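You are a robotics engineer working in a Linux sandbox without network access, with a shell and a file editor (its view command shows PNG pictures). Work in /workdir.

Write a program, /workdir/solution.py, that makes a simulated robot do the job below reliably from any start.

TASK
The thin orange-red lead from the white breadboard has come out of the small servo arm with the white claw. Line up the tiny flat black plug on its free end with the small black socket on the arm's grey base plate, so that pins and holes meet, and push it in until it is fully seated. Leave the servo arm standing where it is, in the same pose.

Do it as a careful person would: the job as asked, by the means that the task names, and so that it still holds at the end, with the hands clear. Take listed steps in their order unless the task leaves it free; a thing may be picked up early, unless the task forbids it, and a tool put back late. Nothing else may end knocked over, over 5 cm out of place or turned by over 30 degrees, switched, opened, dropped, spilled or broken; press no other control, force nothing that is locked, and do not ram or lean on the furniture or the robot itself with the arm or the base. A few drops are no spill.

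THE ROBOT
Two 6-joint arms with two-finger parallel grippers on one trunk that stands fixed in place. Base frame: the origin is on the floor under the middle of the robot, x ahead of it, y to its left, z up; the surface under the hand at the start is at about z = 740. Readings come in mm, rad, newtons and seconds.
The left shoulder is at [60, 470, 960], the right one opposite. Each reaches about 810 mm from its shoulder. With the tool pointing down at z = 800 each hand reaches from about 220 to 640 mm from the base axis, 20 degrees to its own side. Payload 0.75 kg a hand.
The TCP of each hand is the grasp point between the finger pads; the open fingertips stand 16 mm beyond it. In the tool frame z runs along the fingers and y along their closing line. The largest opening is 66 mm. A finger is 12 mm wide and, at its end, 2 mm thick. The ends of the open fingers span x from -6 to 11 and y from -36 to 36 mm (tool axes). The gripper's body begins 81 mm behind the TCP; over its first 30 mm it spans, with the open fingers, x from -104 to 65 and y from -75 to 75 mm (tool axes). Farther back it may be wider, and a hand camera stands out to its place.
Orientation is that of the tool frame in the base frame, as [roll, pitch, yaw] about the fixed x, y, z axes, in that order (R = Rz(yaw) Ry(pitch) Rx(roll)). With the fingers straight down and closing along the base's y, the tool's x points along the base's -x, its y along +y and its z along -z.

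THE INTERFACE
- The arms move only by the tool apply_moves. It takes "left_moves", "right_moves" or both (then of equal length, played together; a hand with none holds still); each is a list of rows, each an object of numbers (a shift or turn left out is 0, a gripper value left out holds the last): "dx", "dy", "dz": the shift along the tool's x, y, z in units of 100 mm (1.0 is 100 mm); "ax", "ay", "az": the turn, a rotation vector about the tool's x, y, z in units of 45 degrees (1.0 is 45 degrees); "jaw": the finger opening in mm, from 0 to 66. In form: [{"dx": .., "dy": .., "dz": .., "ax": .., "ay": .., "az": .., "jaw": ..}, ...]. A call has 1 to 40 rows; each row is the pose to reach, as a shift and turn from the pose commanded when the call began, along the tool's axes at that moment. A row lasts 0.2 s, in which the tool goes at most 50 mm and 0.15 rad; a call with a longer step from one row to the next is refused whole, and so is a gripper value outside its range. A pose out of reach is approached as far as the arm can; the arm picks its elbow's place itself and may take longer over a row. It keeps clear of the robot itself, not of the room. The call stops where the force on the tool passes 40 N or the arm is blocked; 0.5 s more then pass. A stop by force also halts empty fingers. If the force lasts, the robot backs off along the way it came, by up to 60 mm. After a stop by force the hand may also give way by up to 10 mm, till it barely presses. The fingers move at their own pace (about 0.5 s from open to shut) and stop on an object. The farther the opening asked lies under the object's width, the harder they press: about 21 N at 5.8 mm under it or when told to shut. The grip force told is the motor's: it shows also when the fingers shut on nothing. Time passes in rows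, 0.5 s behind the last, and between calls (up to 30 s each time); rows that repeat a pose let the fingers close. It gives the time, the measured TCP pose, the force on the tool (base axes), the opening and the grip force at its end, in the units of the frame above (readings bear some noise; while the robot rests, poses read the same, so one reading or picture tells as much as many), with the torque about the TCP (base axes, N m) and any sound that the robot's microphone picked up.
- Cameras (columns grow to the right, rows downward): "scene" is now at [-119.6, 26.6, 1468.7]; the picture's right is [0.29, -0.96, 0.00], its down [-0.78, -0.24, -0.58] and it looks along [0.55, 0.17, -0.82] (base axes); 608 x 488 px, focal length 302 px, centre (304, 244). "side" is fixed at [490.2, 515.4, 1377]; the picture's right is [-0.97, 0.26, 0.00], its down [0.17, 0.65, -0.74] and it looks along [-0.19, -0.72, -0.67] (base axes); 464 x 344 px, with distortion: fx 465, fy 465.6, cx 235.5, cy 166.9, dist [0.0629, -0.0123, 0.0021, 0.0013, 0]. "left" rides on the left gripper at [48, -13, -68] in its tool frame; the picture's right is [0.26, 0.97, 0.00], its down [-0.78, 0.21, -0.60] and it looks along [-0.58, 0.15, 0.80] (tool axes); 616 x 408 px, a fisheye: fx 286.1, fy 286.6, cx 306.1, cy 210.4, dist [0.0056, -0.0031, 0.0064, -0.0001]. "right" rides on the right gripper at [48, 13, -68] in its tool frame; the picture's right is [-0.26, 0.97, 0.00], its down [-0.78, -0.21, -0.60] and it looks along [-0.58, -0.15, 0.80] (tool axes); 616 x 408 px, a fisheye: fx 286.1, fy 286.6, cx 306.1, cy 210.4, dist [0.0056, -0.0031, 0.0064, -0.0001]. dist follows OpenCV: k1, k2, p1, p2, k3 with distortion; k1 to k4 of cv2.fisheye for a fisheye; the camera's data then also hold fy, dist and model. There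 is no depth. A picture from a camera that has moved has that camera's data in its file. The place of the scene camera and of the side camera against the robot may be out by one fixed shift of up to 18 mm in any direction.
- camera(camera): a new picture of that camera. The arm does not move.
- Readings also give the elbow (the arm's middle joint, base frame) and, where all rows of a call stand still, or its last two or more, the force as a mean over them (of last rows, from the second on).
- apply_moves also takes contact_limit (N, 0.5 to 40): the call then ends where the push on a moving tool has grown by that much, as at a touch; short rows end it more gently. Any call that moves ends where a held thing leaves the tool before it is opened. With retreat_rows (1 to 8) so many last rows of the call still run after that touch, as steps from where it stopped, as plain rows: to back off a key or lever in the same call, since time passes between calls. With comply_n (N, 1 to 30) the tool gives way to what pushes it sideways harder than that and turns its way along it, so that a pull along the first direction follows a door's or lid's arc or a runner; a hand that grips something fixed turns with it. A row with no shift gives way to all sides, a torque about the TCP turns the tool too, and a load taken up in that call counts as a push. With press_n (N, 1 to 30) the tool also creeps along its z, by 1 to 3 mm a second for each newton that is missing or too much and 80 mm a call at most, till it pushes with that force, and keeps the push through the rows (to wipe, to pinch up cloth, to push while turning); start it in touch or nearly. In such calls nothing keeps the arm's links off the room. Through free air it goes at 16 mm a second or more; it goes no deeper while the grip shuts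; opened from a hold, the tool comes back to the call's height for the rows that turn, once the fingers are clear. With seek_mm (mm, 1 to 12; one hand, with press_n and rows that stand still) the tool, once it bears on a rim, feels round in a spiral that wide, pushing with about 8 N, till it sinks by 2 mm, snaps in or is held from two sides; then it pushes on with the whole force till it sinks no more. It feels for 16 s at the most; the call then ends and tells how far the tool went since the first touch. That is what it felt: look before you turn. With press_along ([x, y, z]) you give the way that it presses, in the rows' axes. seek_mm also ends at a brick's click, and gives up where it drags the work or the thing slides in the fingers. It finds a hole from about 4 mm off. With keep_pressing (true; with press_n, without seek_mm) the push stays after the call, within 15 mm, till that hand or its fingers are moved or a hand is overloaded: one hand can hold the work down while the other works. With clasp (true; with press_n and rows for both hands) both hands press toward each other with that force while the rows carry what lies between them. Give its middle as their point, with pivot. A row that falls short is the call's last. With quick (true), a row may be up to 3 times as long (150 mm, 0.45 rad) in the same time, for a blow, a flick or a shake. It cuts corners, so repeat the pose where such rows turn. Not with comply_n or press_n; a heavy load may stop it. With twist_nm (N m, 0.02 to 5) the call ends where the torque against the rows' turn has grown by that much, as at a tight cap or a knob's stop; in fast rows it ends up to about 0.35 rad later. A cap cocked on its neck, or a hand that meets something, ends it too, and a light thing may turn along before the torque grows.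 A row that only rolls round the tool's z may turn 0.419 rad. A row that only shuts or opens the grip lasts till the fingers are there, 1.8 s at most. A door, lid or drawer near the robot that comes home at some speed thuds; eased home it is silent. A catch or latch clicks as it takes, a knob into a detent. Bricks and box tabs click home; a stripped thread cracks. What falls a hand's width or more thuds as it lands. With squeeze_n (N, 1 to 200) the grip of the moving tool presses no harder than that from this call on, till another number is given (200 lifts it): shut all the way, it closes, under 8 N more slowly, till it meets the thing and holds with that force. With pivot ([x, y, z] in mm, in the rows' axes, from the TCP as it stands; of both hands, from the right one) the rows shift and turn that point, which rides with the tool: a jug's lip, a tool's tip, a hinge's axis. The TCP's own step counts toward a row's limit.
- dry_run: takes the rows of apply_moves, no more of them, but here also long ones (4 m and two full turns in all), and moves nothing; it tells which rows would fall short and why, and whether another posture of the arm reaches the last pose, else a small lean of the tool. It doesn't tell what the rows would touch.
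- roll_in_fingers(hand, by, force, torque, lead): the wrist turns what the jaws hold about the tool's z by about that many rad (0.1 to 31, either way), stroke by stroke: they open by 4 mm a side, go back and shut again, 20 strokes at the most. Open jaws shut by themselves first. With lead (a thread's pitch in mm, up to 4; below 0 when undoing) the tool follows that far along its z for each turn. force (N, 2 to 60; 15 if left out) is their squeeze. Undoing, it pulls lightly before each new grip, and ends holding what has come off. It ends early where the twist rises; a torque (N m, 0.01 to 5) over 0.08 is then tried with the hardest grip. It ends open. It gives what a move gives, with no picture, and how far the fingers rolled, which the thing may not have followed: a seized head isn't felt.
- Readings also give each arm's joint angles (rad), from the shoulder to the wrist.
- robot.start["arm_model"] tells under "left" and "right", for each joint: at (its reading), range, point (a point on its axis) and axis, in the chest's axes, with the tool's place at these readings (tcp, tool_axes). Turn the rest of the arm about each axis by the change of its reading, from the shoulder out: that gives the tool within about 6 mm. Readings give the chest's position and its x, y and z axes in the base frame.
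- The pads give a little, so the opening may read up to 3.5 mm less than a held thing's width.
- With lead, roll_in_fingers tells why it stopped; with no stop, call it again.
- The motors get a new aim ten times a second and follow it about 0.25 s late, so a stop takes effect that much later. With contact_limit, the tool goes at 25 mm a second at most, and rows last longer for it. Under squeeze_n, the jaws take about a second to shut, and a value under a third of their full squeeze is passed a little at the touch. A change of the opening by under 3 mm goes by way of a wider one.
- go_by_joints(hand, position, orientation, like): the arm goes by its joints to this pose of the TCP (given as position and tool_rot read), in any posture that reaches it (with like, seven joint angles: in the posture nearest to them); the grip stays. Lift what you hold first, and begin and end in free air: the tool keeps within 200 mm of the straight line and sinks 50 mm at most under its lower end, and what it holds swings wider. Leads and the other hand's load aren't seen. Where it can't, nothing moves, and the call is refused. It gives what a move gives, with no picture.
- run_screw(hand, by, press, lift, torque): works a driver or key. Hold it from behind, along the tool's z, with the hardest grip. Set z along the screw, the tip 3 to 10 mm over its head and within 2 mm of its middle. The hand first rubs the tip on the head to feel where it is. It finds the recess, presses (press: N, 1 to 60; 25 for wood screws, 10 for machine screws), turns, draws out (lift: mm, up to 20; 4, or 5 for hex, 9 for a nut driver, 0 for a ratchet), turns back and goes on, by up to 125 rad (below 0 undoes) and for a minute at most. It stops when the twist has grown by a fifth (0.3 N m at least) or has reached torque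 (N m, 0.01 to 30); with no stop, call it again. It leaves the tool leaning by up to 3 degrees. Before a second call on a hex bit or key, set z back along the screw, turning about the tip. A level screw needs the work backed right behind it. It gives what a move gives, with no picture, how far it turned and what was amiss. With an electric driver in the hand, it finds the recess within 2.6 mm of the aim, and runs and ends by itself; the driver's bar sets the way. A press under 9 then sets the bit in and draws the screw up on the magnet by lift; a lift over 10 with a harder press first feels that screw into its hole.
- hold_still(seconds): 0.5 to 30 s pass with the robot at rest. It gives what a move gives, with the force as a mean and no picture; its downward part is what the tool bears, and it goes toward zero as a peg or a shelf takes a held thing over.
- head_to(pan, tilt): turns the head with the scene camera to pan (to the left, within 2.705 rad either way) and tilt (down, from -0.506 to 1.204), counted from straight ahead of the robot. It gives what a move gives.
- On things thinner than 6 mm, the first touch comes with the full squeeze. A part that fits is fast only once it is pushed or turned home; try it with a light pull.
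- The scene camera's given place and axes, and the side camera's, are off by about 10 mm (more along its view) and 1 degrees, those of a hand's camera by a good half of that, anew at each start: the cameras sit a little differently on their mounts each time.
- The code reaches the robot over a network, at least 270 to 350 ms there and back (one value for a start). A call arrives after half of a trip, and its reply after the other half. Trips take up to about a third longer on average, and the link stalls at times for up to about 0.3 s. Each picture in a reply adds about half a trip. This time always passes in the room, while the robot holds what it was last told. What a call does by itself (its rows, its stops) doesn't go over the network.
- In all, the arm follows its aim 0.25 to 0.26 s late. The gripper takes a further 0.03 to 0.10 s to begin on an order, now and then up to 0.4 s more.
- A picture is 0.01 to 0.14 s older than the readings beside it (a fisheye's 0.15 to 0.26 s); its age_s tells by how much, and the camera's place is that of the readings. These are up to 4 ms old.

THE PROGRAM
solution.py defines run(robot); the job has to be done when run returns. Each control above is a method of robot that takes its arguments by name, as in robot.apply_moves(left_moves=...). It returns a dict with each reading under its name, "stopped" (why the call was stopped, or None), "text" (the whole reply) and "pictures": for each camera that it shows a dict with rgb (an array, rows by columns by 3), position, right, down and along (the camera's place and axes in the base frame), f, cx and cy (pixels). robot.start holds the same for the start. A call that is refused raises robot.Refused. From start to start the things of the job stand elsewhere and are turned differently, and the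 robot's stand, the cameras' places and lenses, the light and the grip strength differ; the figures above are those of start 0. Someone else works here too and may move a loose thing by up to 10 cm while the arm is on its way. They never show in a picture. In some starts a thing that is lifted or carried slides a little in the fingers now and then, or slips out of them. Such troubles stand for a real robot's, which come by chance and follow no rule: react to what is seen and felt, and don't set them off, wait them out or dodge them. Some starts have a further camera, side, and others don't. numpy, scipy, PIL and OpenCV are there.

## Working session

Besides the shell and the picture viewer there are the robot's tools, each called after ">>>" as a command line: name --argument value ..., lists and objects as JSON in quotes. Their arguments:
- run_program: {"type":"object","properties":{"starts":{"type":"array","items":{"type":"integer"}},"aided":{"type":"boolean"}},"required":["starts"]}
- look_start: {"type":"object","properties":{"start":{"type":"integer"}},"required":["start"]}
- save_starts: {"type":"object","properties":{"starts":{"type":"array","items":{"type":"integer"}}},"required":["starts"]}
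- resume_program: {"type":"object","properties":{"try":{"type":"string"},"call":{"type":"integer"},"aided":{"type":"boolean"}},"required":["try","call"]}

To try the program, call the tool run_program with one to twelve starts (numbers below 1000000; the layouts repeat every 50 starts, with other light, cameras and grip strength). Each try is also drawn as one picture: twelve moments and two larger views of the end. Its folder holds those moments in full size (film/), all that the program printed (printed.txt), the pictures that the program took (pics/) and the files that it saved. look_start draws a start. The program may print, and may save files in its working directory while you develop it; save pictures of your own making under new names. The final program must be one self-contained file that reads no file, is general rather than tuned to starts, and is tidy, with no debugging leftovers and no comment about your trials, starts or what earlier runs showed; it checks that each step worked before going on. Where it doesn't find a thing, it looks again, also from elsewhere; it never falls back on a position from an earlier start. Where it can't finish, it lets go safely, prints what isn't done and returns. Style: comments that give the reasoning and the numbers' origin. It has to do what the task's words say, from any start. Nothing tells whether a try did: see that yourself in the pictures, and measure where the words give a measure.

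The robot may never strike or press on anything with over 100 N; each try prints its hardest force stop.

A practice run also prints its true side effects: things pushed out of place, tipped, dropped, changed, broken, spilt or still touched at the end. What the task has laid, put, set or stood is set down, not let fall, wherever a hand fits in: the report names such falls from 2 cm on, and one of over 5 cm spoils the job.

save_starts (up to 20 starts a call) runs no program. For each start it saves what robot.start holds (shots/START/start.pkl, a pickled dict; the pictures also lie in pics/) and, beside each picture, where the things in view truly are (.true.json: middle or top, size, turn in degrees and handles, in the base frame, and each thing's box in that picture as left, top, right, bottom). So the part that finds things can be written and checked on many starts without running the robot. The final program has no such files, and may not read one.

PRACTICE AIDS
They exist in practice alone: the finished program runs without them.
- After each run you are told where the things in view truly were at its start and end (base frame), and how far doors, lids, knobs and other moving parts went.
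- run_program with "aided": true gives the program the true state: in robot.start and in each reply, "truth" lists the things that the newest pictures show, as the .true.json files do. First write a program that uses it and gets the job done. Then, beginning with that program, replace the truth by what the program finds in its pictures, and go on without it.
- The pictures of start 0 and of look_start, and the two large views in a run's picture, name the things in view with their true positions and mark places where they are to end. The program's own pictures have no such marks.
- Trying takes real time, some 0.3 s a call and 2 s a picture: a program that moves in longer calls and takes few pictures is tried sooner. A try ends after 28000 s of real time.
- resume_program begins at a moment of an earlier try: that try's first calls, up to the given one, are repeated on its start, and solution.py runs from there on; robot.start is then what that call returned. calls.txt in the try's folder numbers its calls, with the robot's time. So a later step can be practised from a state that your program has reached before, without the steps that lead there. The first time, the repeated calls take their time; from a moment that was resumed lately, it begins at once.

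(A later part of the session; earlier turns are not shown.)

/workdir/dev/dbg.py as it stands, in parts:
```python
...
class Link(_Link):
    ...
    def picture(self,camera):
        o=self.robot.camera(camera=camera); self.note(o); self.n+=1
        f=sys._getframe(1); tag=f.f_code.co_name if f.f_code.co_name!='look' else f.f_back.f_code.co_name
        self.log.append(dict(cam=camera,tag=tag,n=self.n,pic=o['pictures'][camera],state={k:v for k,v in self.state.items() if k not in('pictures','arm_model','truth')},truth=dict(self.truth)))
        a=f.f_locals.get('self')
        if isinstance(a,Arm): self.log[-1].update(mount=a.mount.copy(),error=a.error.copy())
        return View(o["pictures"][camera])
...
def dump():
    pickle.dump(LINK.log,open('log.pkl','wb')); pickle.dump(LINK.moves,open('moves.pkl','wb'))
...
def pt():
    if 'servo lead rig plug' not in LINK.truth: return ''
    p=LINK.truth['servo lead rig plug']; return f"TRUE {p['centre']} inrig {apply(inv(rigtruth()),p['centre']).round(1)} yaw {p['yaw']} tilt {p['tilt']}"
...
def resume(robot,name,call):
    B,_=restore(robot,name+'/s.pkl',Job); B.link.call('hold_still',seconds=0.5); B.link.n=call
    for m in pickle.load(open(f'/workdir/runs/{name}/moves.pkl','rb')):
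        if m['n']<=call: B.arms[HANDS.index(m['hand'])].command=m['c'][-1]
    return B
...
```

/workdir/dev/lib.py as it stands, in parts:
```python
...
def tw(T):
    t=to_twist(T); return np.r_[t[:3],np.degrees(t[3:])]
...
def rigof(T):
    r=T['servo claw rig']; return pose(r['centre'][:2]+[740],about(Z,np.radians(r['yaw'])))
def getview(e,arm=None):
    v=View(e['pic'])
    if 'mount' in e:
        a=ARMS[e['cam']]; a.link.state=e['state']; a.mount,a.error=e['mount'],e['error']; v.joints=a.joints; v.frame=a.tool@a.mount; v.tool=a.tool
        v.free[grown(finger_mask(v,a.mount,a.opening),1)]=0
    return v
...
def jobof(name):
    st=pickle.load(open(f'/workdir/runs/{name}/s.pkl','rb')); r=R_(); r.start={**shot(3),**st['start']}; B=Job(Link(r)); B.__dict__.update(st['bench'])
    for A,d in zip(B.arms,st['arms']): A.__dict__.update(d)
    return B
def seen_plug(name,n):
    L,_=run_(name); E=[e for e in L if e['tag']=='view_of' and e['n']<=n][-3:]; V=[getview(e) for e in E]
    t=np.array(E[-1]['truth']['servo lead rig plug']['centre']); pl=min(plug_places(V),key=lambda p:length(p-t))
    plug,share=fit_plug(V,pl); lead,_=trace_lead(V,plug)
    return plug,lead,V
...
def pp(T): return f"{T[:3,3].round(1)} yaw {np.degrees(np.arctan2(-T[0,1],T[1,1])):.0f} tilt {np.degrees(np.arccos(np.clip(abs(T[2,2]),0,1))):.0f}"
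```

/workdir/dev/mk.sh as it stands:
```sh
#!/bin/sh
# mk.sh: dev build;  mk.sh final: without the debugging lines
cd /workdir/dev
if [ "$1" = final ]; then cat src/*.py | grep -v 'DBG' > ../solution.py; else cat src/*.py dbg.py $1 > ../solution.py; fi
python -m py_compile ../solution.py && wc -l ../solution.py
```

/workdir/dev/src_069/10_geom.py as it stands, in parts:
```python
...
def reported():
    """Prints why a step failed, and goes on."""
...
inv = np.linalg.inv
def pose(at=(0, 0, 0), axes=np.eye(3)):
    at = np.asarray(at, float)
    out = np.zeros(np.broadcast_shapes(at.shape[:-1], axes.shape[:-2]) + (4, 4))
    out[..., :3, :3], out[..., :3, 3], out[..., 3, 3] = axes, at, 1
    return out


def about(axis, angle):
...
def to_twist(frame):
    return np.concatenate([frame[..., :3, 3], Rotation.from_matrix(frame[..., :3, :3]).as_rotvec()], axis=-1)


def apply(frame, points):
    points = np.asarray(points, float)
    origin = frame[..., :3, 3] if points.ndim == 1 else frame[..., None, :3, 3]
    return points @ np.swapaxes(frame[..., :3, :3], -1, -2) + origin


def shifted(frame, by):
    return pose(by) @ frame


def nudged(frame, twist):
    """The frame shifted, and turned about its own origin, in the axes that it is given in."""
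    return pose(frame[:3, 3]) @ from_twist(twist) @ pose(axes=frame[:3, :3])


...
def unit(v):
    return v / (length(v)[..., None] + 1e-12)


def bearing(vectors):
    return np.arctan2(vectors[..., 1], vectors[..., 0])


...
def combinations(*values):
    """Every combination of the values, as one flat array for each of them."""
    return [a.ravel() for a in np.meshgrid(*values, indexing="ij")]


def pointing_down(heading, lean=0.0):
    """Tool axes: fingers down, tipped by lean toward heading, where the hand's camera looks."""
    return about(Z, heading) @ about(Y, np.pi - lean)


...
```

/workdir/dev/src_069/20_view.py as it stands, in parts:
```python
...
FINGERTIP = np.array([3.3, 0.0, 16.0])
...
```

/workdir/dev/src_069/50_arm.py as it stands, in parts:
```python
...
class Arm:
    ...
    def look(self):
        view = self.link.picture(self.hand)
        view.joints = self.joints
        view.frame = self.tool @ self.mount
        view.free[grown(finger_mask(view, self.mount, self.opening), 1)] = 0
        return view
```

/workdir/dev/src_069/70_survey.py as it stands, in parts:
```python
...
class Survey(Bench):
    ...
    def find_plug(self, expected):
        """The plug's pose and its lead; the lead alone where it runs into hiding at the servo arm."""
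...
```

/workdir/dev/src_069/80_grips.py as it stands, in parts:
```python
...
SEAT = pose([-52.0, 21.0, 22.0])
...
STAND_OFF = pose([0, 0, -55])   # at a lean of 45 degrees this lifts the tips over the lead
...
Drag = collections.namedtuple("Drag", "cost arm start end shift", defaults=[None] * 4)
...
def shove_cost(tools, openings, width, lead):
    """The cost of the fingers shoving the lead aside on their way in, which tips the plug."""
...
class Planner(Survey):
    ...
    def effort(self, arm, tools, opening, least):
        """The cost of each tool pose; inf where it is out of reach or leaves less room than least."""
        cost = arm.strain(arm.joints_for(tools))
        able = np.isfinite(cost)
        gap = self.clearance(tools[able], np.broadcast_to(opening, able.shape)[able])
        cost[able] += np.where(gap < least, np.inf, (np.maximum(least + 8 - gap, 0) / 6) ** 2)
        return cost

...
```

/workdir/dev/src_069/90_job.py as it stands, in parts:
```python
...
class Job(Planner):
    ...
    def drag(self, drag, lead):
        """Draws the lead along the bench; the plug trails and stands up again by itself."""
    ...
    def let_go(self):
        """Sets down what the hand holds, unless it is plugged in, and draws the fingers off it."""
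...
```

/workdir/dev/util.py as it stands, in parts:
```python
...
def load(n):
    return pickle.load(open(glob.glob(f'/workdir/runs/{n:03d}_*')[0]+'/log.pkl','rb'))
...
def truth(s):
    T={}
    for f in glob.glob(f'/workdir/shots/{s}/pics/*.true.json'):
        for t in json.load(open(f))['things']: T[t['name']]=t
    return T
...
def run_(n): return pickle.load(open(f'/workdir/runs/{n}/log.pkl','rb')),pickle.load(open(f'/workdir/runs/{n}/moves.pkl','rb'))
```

```bash
cd /workdir/dev; cat > t_shape.py <<'E'
from lib import *
np.set_printoptions(precision=0,suppress=True,linewidth=220)
for a in sys.argv[1:]:
    name,n=a.split(':'); plug,lead,V=seen_plug(name,int(n))
    print(a,pp(plug),'up in plug',(plug[2,:3]*100).round())
    print(apply(inv(plug),lead[::3]).T); print(lead[::3].T)
E
python t_shape.py 072_start521183:40 075_start521183:41 075_start521183:129 072_start521786:41
```

```text
072_start521183:40 [282.  59. 746.] yaw 166 tilt 0 up in plug [ -1.   0. 100.]
[[ -0.  -3. -14. -25. -35. -45. -56. -66. -77.]
 [ -0.  -0.  -0.  -3.  -6.  -9. -11. -10. -12.]
 [  6.  17.  23.  20.  14.   8.   3.  -2.  -5.]]
[[282. 286. 296. 308. 318. 328. 339. 349. 360.]
 [ 59.  59.  56.  56.  56.  57.  56.  53.  52.]
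 [752. 763. 768. 766. 760. 754. 749. 744. 741.]]
075_start521183:41 [282.  90. 742.] yaw -100 tilt 89 up in plug [-99. -11.  -2.]
[[ -0.  -1. -11. -21. -21. -19. -16. -11.  -7.  -7.]
 [  0.  -0.  -1.   4.  13.  22.  31.  42.  53.  65.]
 [  6.  18.  22.  18.   9.   1.  -5.  -8. -10. -13.]]
[[281. 279. 278. 285. 295. 305. 315. 326. 336. 348.]
 [ 84.  73.  68.  71.  78.  84.  89.  90.  91.  91.]
 [742. 743. 753. 761. 761. 758. 755. 749. 744. 742.]]
075_start521183:129 [268.  88. 743.] yaw -102 tilt 88 up in plug [-98. -19.  -3.]
[[ -0.  -0. -10. -20. -23. -21. -17. -14. -11.  -9. -10. -12. -18.]
 [ -0.   0.  -0.   3.   8.  13.  23.  33.  44.  55.  67.  77.  81.]
 [  6.  18.  24.  19.   9.  -1.  -8. -13. -17. -20. -24. -28. -37.]]
[[267. 265. 265. 271. 278. 285. 295. 305. 316. 328. 339. 351. 358.]
 [ 82.  70.  64.  67.  76.  85.  89.  93.  95.  96.  97.  99. 106.]
 [743. 743. 753. 762. 764. 762. 756. 751. 746. 743. 742. 742. 747.]]
072_start521786:41 [500.  46. 745.] yaw -112 tilt 1 up in plug [  1.   1. 100.]
[[  0.  -3. -12. -22. -27. -28. -26. -21. -16. -12. -11. -12. -17. -23. -30. -39.]
 [  0.   1.   3.   9.  16.  26.  37.  47.  57.  69.  81.  92. 103. 114. 123. 131.]
 [  6.  17.  23.  19.  11.   4.  -1.  -4.  -6.  -5.  -5.  -3.  -3.  -5.  -6.  -8.]]
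[[501. 502. 508. 517. 525. 535. 544. 552. 560. 569. 579. 591. 603. 614. 626. 636.]
 [ 46.  48.  56.  63.  65.  62.  56.  47.  39.  31.  25.  22.  22.  24.  27.  33.]
 [751. 762. 768. 764. 755. 749. 745. 741. 740. 740. 741. 743. 743. 741. 740. 738.]]
```

```bash
cd /workdir/dev; head -3 ../runs/075_start521183/calls.txt; sed -n '138,141p;177,181p' ../runs/075_start521183/calls.txt; python - <<'E'
from lib import *
a=seen_plug('072_start521183',40)[:2]; b=seen_plug('075_start521183',41)[:2]
pickle.dump((a,b),open('/workdir/dev/st75.pkl','wb'))
E
cat > y18.py <<'E'
def righting(rest,now):
    (p0,l0),(p1,l1)=rest,now; n=min(len(l0),len(l1))-1; m=n-8
    stand=pose(np.r_[l1[m,:2],0],about(Z,bearing(l1[n]-l1[m])-bearing(l0[n]-l0[m])))@pose(np.r_[-l0[m,:2],0])@p0
    return stand@inv(p1)
def plan_right(B,move,lead):
    k, heading, lean, roll = combinations(np.arange(4, 10), np.radians(np.arange(0,360,15)), np.radians(np.arange(-60, 61, 15)), (0, -0.4, 0.4,-0.8,0.8))
    axes = pointing_down(heading, lean) @ about(X, roll)
    t=np.einsum('nij,ni->nj',axes,unit(lead[k+1]-lead[k-1]))
    tools = pose(lead[k], axes) @ pose([0, 0, 5] - FINGERTIP)
    base=2*shove_cost(tools,16.,0.,lead[:24])+(t[:,1]/0.3)**2+(t[:,2]/0.7)**2
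    best=Drag(np.inf)
    for arm in B.arms:
        ends=move@tools
        c=base+B.effort(arm,np.array([tools,tools@STAND_OFF]),16,9.).max(axis=0)+B.effort(arm,np.array([ends,ends@STAND_OFF]),16,9.).max(axis=0)
        i=np.argmin(c); print(arm.hand,c[i],base[i],k[i],t[i],np.isfinite(c).sum())
        if c[i]<best.cost: best=Drag(c[i],arm,tools[i],ends[i],np.zeros(3))
    return best
def run(robot):
    B=resume(robot,'075_start521183',41); rest,now=pickle.load(open('/workdir/dev/st75.pkl','rb'))
    move=righting(rest,now); print(tw(move)[3:],pp(move@now[0]))
    d=plan_right(B,move,now[1]); B.expected=now[1][0]
    try:
        with reported(): B.drag(d,now[1])
        print(pt())
        with reported(): B.let_go()
        d.arm.look(); print(pt())
        plug,lead=B.find_plug(B.expected); print(pp(plug),plug[2,:3]); print(apply(inv(plug),lead[::3]).T.round())
    finally: dump()
E
python - <<'E'
from lib import *
exec(open('y18.py').read())
B=jobof('075_start521183'); rest,now=pickle.load(open('st75.pkl','rb')); move=righting(rest,now); print(tw(move)[3:],pp(move@now[0])); d=plan_right(B,move,now[1])
E
```

```text
1 1.9 s go_by_joints
2 3.9 s go_by_joints
3 5.4 s head_to
138 314.4 s camera
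139 316.9 s go_by_joints
140 318.0 s go_by_joints
141 319.4 s head_to
177 407.5 s camera
178 413.4 s apply_moves
179 413.7 s camera
180 441.7 s apply_moves
181 444.1 s apply_moves
[-62.4   74.16 -61.43] [258.5  84.1 745.6] yaw 174 tilt 0
left inf 13.34200471017974 4 [ 0.77 -0.56 -0.3 ] 0
right inf 13.34200471017974 4 [ 0.77 -0.56 -0.3 ] 0
```

```bash
cd /workdir/dev; python - <<'E'
from lib import *
exec(open('y18.py').read())
B=jobof('075_start521183'); rest,now=pickle.load(open('st75.pkl','rb')); move=righting(rest,now); st=move@now[0]
for sh in ([0,0,0],[40,0,0],[40,-60,0]):
  for yaw in (-30,0,30,60):
    print(sh,yaw); d=plan_right(B,shifted(st@pose(axes=about(Z,np.radians(yaw))),sh)@inv(now[0]),now[1])
E
```

```text
[0, 0, 0] -30
left inf 13.34200471017974 4 [ 0.77 -0.56 -0.3 ] 0
right inf 13.34200471017974 4 [ 0.77 -0.56 -0.3 ] 0
[0, 0, 0] 0
left inf 13.34200471017974 4 [ 0.77 -0.56 -0.3 ] 0
right inf 13.34200471017974 4 [ 0.77 -0.56 -0.3 ] 0
[0, 0, 0] 30
left inf 13.34200471017974 4 [ 0.77 -0.56 -0.3 ] 0
right inf 13.34200471017974 4 [ 0.77 -0.56 -0.3 ] 0
[0, 0, 0] 60
left inf 13.34200471017974 4 [ 0.77 -0.56 -0.3 ] 0
right inf 13.34200471017974 4 [ 0.77 -0.56 -0.3 ] 0
[40, 0, 0] -30
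left inf 13.34200471017974 4 [ 0.77 -0.56 -0.3 ] 0
right inf 13.34200471017974 4 [ 0.77 -0.56 -0.3 ] 0
[40, 0, 0] 0
left inf 13.34200471017974 4 [ 0.77 -0.56 -0.3 ] 0
right inf 13.34200471017974 4 [ 0.77 -0.56 -0.3 ] 0
[40, 0, 0] 30
left inf 13.34200471017974 4 [ 0.77 -0.56 -0.3 ] 0
right inf 13.34200471017974 4 [ 0.77 -0.56 -0.3 ] 0
[40, 0, 0] 60
left inf 13.34200471017974 4 [ 0.77 -0.56 -0.3 ] 0
right inf 13.34200471017974 4 [ 0.77 -0.56 -0.3 ] 0
[40, -60, 0] -30
left inf 13.34200471017974 4 [ 0.77 -0.56 -0.3 ] 0
right inf 13.34200471017974 4 [ 0.77 -0.56 -0.3 ] 0
[40, -60, 0] 0
left inf 13.34200471017974 4 [ 0.77 -0.56 -0.3 ] 0
right inf 13.34200471017974 4 [ 0.77 -0.56 -0.3 ] 0
[40, -60, 0] 30
left inf 13.34200471017974 4 [ 0.77 -0.56 -0.3 ] 0
right inf 13.34200471017974 4 [ 0.77 -0.56 -0.3 ] 0
[40, -60, 0] 60
left inf 13.34200471017974 4 [ 0.77 -0.56 -0.3 ] 0
right inf 13.34200471017974 4 [ 0.77 -0.56 -0.3 ] 0
```

```bash
cd /workdir/dev; python - <<'E'
from lib import *
exec(open('y18.py').read())
B=jobof('075_start521183'); rest,now=pickle.load(open('st75.pkl','rb')); move=righting(rest,now); p=now[0]; st=move@p
for f in (0.4,0.55,0.7,0.85):
    e=nudged(p,f*np.r_[st[:3,3]-p[:3,3],to_twist(move)[3:]]); print(f,pp(e)); d=plan_right(B,e@inv(p),now[1])
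E
```

```text
0.4 [272.6  87.6 743.4] yaw -135 tilt 57
left 0.49494647446855555 0.49494647446855555 9 [-0.94  0.07 -0.34] 398
right 1.6504367897467112 0.5297075792273286 9 [ 0.99 -0.12 -0.01] 59
0.55 [269.1  86.7 743.9] yaw -150 tilt 43
left 0.49494647446855555 0.49494647446855555 9 [ 0.94 -0.07 -0.34] 239
right 1.7554075654254095 0.5297075792273286 9 [ 0.99 -0.12 -0.01] 28
0.7 [265.5  85.9 744.5] yaw -164 tilt 29
left 1.3150697223920222 0.4042313570871444 9 [-0.99  0.1  -0.05] 81
right 2.6216109641061007 0.5297075792273286 9 [ 0.99 -0.12 -0.01] 13
0.85 [262.  85. 745.] yaw -176 tilt 15
left 2.3732230096717712 1.9326885007248704 8 [-0.91  0.32 -0.27] 32
right inf 13.34200471017974 4 [ 0.77 -0.56 -0.3 ] 0
```

```bash
cd /workdir/dev; python - <<'E'
s=open('y18.py').read()
s=s.replace("    d=plan_right(B,move,now[1]);","    p=now[0]; st=move@p; move=nudged(p,0.85*np.r_[st[:3,3]-p[:3,3],to_twist(move)[3:]])@inv(p)\n    d=plan_right(B,move,now[1]);")
open('y18.py','w').write(s)
E
./mk.sh y18.py
```

```text
1909 ../solution.py
```

>>> resume_program --try "075_start521183" --call 179 --aided true

```text
start 521183: the program ran to its end; ended at 489 s after 38 calls; force stops 0; side effects: none; picture: runs/076_start521183/film.png
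truly, at the start (base frame, mm): servo lead rig plug middle [286.0, 57.0, 746.0], turned 165.0 degrees; servo claw rig middle [396.0, -62.0, 765.0], turned 18.0 degrees; claw turntable middle [397.0, -65.0, 815.0], turned to -0.0 degrees (shut -75.0, open 75.0); claw boom middle [443.0, -57.0, 826.0], turned to -0.0 degrees (shut -25.0, open 50.0); claw wrist middle [493.0, -37.0, 815.0], turned to 0.0 degrees (shut -75.0, open 75.0); claw finger middle [534.0, -39.0, 828.0], turned to 17.5 degrees (shut 0.0, open 35.0); pan knob middle [474.0, 219.0, 769.0], turned to 0.0 degrees (shut -150.0, open 150.0); claw thumb middle [522.0, -1.0, 828.0], turned to 17.5 degrees (shut 0.0, open 35.0); roll knob middle [494.0, 194.0, 769.0], turned to -0.0 degrees (shut -150.0, open 150.0); servo lead middle [510.0, 131.0, 764.0]; crocodile clip middle [550.0, 262.0, 800.0], turned -142.0 degrees; knob board middle [522.0, 187.0, 760.0], turned -52.0 degrees; claw wire middle [566.0, 244.0, 798.0]; roll wire middle [553.0, 266.0, 793.0]; pan wire middle [555.0, 265.0, 794.0]; tilt wire middle [599.0, 230.0, 801.0]
truly, at the end (base frame, mm): servo lead rig plug middle [271.0, 79.0, 746.0], turned -168.0 degrees; servo claw rig middle [396.0, -62.0, 765.0], turned 18.0 degrees; claw turntable middle [397.0, -65.0, 815.0], turned to -0.0 degrees (shut -75.0, open 75.0); claw boom middle [443.0, -57.0, 826.0], turned to -0.2 degrees (shut -25.0, open 50.0); servo lead middle [489.0, 135.0, 765.0]; claw wrist middle [493.0, -38.0, 814.0], turned to 0.1 degrees (shut -75.0, open 75.0); claw thumb middle [522.0, -1.0, 828.0], turned to 17.5 degrees (shut 0.0, open 35.0); knob board middle [522.0, 187.0, 760.0], turned -52.0 degrees; claw finger middle [534.0, -39.0, 828.0],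 turned to 17.5 degrees (shut 0.0, open 35.0); stripboard middle [475.0, -695.0, 748.0], turned -84.0 degrees; weight disc middle [599.0, 263.0, 768.0], turned -102.0 degrees; test cube middle [650.0, -435.0, 748.0], turned -78.0 degrees; pliers middle [557.0, -715.0, 748.0], turned -94.0 degrees; screw dish middle [680.0, -510.0, 753.0], turned -90.0 degrees; breadboard middle [634.0, 271.0, 806.0], turned -142.0 degrees; fibreboard base plate middle [632.0, 351.0, 742.0], turned -113.0 degrees
truly, parts that move: claw turntable turns from -75 (shut) to 75 (open) degrees: -0 at the start, -0 to -0 on the way, -0 at the end; claw boom turns from -25 (shut) to 50 (open) degrees: -0 at the start, -0.2 to -0 on the way, -0.2 at the end; claw wrist turns from -75 (shut) to 75 (open) degrees: 0 at the start, 0 to 0.1 on the way, 0.1 at the end; claw finger turns from 0 (shut) to 35 (open) degrees: 17.5 at the start, 17.5 to 17.5 on the way, 17.5 at the end; pan knob turns from -150 (shut) to 150 (open) degrees: 0 at the start, 0 to 0 on the way, -0 at the end; claw thumb turns from 0 (shut) to 35 (open) degrees: 17.5 at the start, 17.5 to 17.5 on the way, 17.5 at the end; roll knob turns from -150 (shut) to 150 (open) degrees: -0 at the start, -0 to -0 on the way, -0 at the end; tilt knob turns from -150 (shut) to 150 (open) degrees: -50 at the start, -50 to -50 on the way, -50 at the end
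[-62.4   74.16 -61.43] [258.5  84.1 745.6] yaw 174 tilt 0
left 2.3732230096717712 1.9326885007248704 8 [-0.91  0.32 -0.27] 32
right inf 13.34200471017974 4 [ 0.77 -0.56 -0.3 ] 0
aim [-1. -0.  0.] 0.84
lead 1.0 1.0
dragged 2.37 left [-10.8   8.1] -52.0
TRUE [268.0, 82.0, 746.0] inrig [-77.2 176.5   6. ] yaw 170.0 tilt 24
TRUE [271.0, 79.0, 746.0] inrig [-75.3 172.7   6. ] yaw -168.0 tilt 19
[267.   81.4 746.1] yaw -169 tilt 17 [-0.3   0.    0.96]
[[   0.   -3.  -13.  -22.  -26.  -33.  -40.  -49.  -57.  -65.  -76.  -88. -100.]
 [   0.   -1.   -1.    3.    9.   12.   17.   22.   27.   34.   36.   37.   37.]
 [   6.   17.   23.   20.   10.    1.   -8.  -15.  -21.  -27.  -31.  -33.  -35.]]
```

```bash
cd /workdir/dev; cat > y17.py <<'E'
def run(robot):
    L=Link(robot); s=robot.start
    print([l for l in s['text'].split('\n') if 'heard' in l], s['right_position'], s['right_tool_rot'], s['right_gripper_width'], s['right_ft_force'])
    L.picture('scene'); L.picture('right'); print(pt(), L.truth['servo lead rig plug'])
E
./mk.sh y17.py
```

```text
1884 ../solution.py
```

>>> resume_program --try "071_start521786" --call 73 --aided true

```text
start 521786: the program ran to its end; ended at 188 s after 2 calls; force stops 0; side effects: rig plug is still touched; picture: runs/077_start521786/film.png
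truly, at the start (base frame, mm): servo lead rig plug middle [498.0, 46.0, 746.0], turned -112.0 degrees; servo claw rig middle [443.0, -158.0, 765.0], turned 173.0 degrees; claw boom middle [398.0, -143.0, 826.0], turned to -0.0 degrees (shut -25.0, open 50.0); claw thumb middle [303.0, -162.0, 828.0], turned to 17.5 degrees (shut 0.0, open 35.0); claw finger middle [308.0, -122.0, 828.0], turned to 17.5 degrees (shut 0.0, open 35.0); claw wrist middle [344.0, -140.0, 815.0], turned to 0.0 degrees (shut -75.0, open 75.0); claw turntable middle [443.0, -154.0, 815.0], turned to -0.0 degrees (shut -75.0, open 75.0); pan knob middle [524.0, 219.0, 769.0], turned to 0.0 degrees (shut -150.0, open 150.0); roll knob middle [544.0, 194.0, 769.0], turned to -0.0 degrees (shut -150.0, open 150.0); knob board middle [572.0, 187.0, 760.0], turned -52.0 degrees; crocodile clip middle [600.0, 262.0, 800.0], turned -142.0 degrees; claw wire middle [616.0, 244.0, 798.0]; roll wire middle [603.0, 266.0, 793.0]; pan wire middle [605.0, 265.0, 794.0]; crocodile clip middle [658.0, 188.0, 793.0], turned -142.0 degrees; tilt wire middle [649.0, 230.0, 801.0]
truly, at the end (base frame, mm): servo lead rig plug middle [493.0, -182.0, 763.0], turned 171.0 degrees; servo claw rig middle [443.0, -158.0, 765.0], turned 173.0 degrees; claw turntable middle [443.0, -154.0, 815.0], turned to -0.0 degrees (shut -75.0, open 75.0); claw boom middle [398.0, -143.0, 826.0], turned to -0.1 degrees (shut -25.0, open 50.0); claw wrist middle [344.0, -140.0, 815.0], turned to 0.0 degrees (shut -75.0, open 75.0); claw thumb middle [303.0, -162.0, 828.0], turned to 17.5 degrees (shut 0.0, open 35.0); claw finger middle [308.0, -122.0, 828.0], turned to 17.5 degrees (shut 0.0, open 35.0); servo lead middle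 [612.0, 35.0, 789.0]; green test lead middle [781.0, -160.0, 763.0]; white test lead middle [829.0, -189.0, 762.0]; crocodile clip middle [600.0, 262.0, 800.0], turned -142.0 degrees; roll wire middle [603.0, 266.0, 793.0]; pan wire middle [605.0, 265.0, 794.0]; pan knob middle [524.0, 219.0, 769.0], turned to 0.0 degrees (shut -150.0, open 150.0); knob board middle [572.0, 187.0, 760.0], turned -52.0 degrees; claw wire middle [616.0, 244.0, 798.0]
truly, parts that move: claw boom turns from -25 (shut) to 50 (open) degrees: -0 at the start, -0.1 to -0 on the way, -0.1 at the end; claw thumb turns from 0 (shut) to 35 (open) degrees: 17.5 at the start, 17.5 to 17.5 on the way, 17.5 at the end; claw finger turns from 0 (shut) to 35 (open) degrees: 17.5 at the start, 17.5 to 17.5 on the way, 17.5 at the end; claw wrist turns from -75 (shut) to 75 (open) degrees: 0 at the start, 0 to 0 on the way, 0 at the end; claw turntable turns from -75 (shut) to 75 (open) degrees: -0 at the start, -0 to -0 on the way, -0 at the end; pan knob turns from -150 (shut) to 150 (open) degrees: 0 at the start, 0 to 0 on the way, 0 at the end; roll knob turns from -150 (shut) to 150 (open) degrees: -0 at the start, -0 to -0 on the way, -0 at the end
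[] [488.0, -200.6, 774.2] [3.117, -0.595, 1.396] 2.3 [-2.0, -1.6, 11.4]
TRUE [493.0, -182.0, 763.0] inrig [-52.6  17.7  23. ] yaw 171.0 tilt 13 {'name': 'servo lead rig plug', 'centre': [493.0, -182.0, 763.0], 'size': [3.0, 12.0, 12.0], 'yaw': 171.0, 'tilt': 13, 'foot_top_z': [755.0, 770.0]}
```

```bash
cd /workdir/dev; cat > t_miss.py <<'E'
from lib import *
import os,re
np.set_printoptions(precision=1,suppress=True,linewidth=200)
tot=0
for d in sorted(_g.glob('/workdir/runs/0[5-9]*/moves.pkl')) if len(sys.argv)<2 else sorted(_g.glob(f'/workdir/runs/{sys.argv[1]}*/moves.pkl')):
    name=d.split('/')[3]
    if not os.path.exists(f'/workdir/runs/{name}/s.pkl'): continue
    L,M=run_(name); B=jobof(name); txt=open(f'/workdir/runs/{name}/printed.txt').read()
    snaps=[(int(a),b) for a,b in re.findall(r"\[(\d+)\] \['heard: snap'\]\n(?:ins ([^\[]*))?",txt)]
    for e in L:
        if e['tag']!='sight_socket': continue
        tot+=1; n=e['n']; s=[x for x in snaps if x[0]>n][:1]
        if s and s[0][0]<=n+10: continue
        def st(m):
            p=m['truth']['servo lead rig plug']; return f"{apply(inv(rigof(m['truth'])),p['centre'])-[-52,21,22]} y{(p['yaw']-m['truth']['servo claw rig']['yaw']+180)%360-180:.0f} t{p['tilt']}"
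        m=[m for m in M if n<m['n']<=n+10]
        if not m: continue
        v=getview(e); sight=unit(apply(inv(B.rig@SEAT),v.frame[:3,3]))
        print(name,n,f"w{m[0]['w']:.0f} cam",sight,'hover',st(e),'| down',st(m[-1]),'| snap',[(a-n,b) for a,b in s])
print(tot)
E
sed -i 's/^from lib import \*/from lib import *; import glob as _g/' t_miss.py; python t_miss.py
```

```text
050_start30 66 w12 cam [-0.9 -0.   0.3] hover [-7.1 -1.3 10. ] y-2 t1 | down [-3.5 -0.7 -1. ] y-2 t1 | snap [(18, '2.5 -1 0 ')]
051_start70 66 w11 cam [-0.9  0.1  0.4] hover [-6.4  3.   7. ] y-5 t8 | down [-0.1 -0.  -1. ] y-8 t8 | snap [(61, '2.5 -1 5 ')]
053_start301 65 w2 cam [-0.9  0.2  0.4] hover [-6.8  1.6  8. ] y67 t3 | down [-31.7 132.8 -16. ] y10 t11 | snap [(230, '0 1 0 ')]
053_start302 63 w11 cam [-0.9 -0.1  0.4] hover [-13.4  -0.1  13. ] y4 t6 | down [-9.2 -2.9 -4. ] y4 t6 | snap [(163, '5 -1 0 ')]
053_start302 172 w12 cam [-0.9 -0.1  0.4] hover [-12.1  -0.8  10. ] y2 t6 | down [-9.8 -4.2 -6. ] y2 t6 | snap [(54, '5 -1 0 ')]
053_start310 64 w11 cam [-0.8 -0.2  0.6] hover [-8.8  0.1  9. ] y-2 t2 | down [-2.5 -0.  -1. ] y-2 t2 | snap [(17, '2.5 -0.7 0 ')]
053_start314 64 w11 cam [-0.8 -0.1  0.5] hover [-8.   0.2  7. ] y0 t6 | down [-1.  -0.2 -1. ] y1 t6 | snap [(60, '2.5 -1 5 ')]
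054_start318 65 w11 cam [-0.9 -0.1  0.5] hover [-4.2  2.7  6. ] y1 t5 | down [ 4.4  0.5 -1. ] y1 t4 | snap [(11, '-2.5 6 0 ')]
054_start322 67 w2 cam [0.  0.9 0.4] hover [-6.9  2.1 11. ] y-1 t1 | down [ 0.7  3.1 -1. ] y-1 t1 | snap [(18, '2.5 -1 0 ')]
054_start323 66 w2 cam [ 0. -0.  1.] hover [-5.  4. 10.] y-6 t7 | down [ 1.3  4.2 -1. ] y-6 t1 | snap [(21, '2.5 1 0 ')]
054_start325 65 w2 cam [-0.2  0.9  0.4] hover [-5.6  0.8 10. ] y2 t6 | down [0.7 0.5 0. ] y1 t6 | snap [(61, '0 -1 5 ')]
065_start535 100 w11 cam [-0.9 -0.1  0.5] hover [-8.8  0.2  8. ] y0 t2 | down [-2.5 -0.7  1. ] y0 t2 | snap [(19, '2.5 -1 0 ')]
067_start610 63 w11 cam [-0.8 -0.2  0.5] hover [-7.2  1.7  8. ] y2 t7 | down [-2.5 -0.  -1. ] y2 t8 | snap [(56, '2.5 -1 -5 ')]
068_start615 104 w2 cam [-0.3 -0.1  1. ] hover [-7.4  3.5  8. ] y-5 t6 | down [ 0.2  2.4 -1. ] y-5 t6 | snap [(38, '-5 6 0 ')]
068_start618 62 w11 cam [-0.8 -0.1  0.6] hover [-5.6  1.2  6. ] y2 t9 | down [ 1.6  0.3 -1. ] y3 t8 | snap [(39, '0 -1 5 ')]
068_start621 64 w2 cam [-0.  -1.   0.2] hover [-7.8 -3.4 11. ] y-5 t3 | down [-1.  -3.5  0. ] y-5 t3 | snap [(17, '2.5 -0.7 0 ')]
068_start623 65 w2 cam [ 0.1 -0.3  1. ] hover [-6.8  0.2  8. ] y-6 t0 | down [ 0.6 -2.5  1. ] y-6 t0 | snap [(47, '0 -1 5 ')]
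77
```

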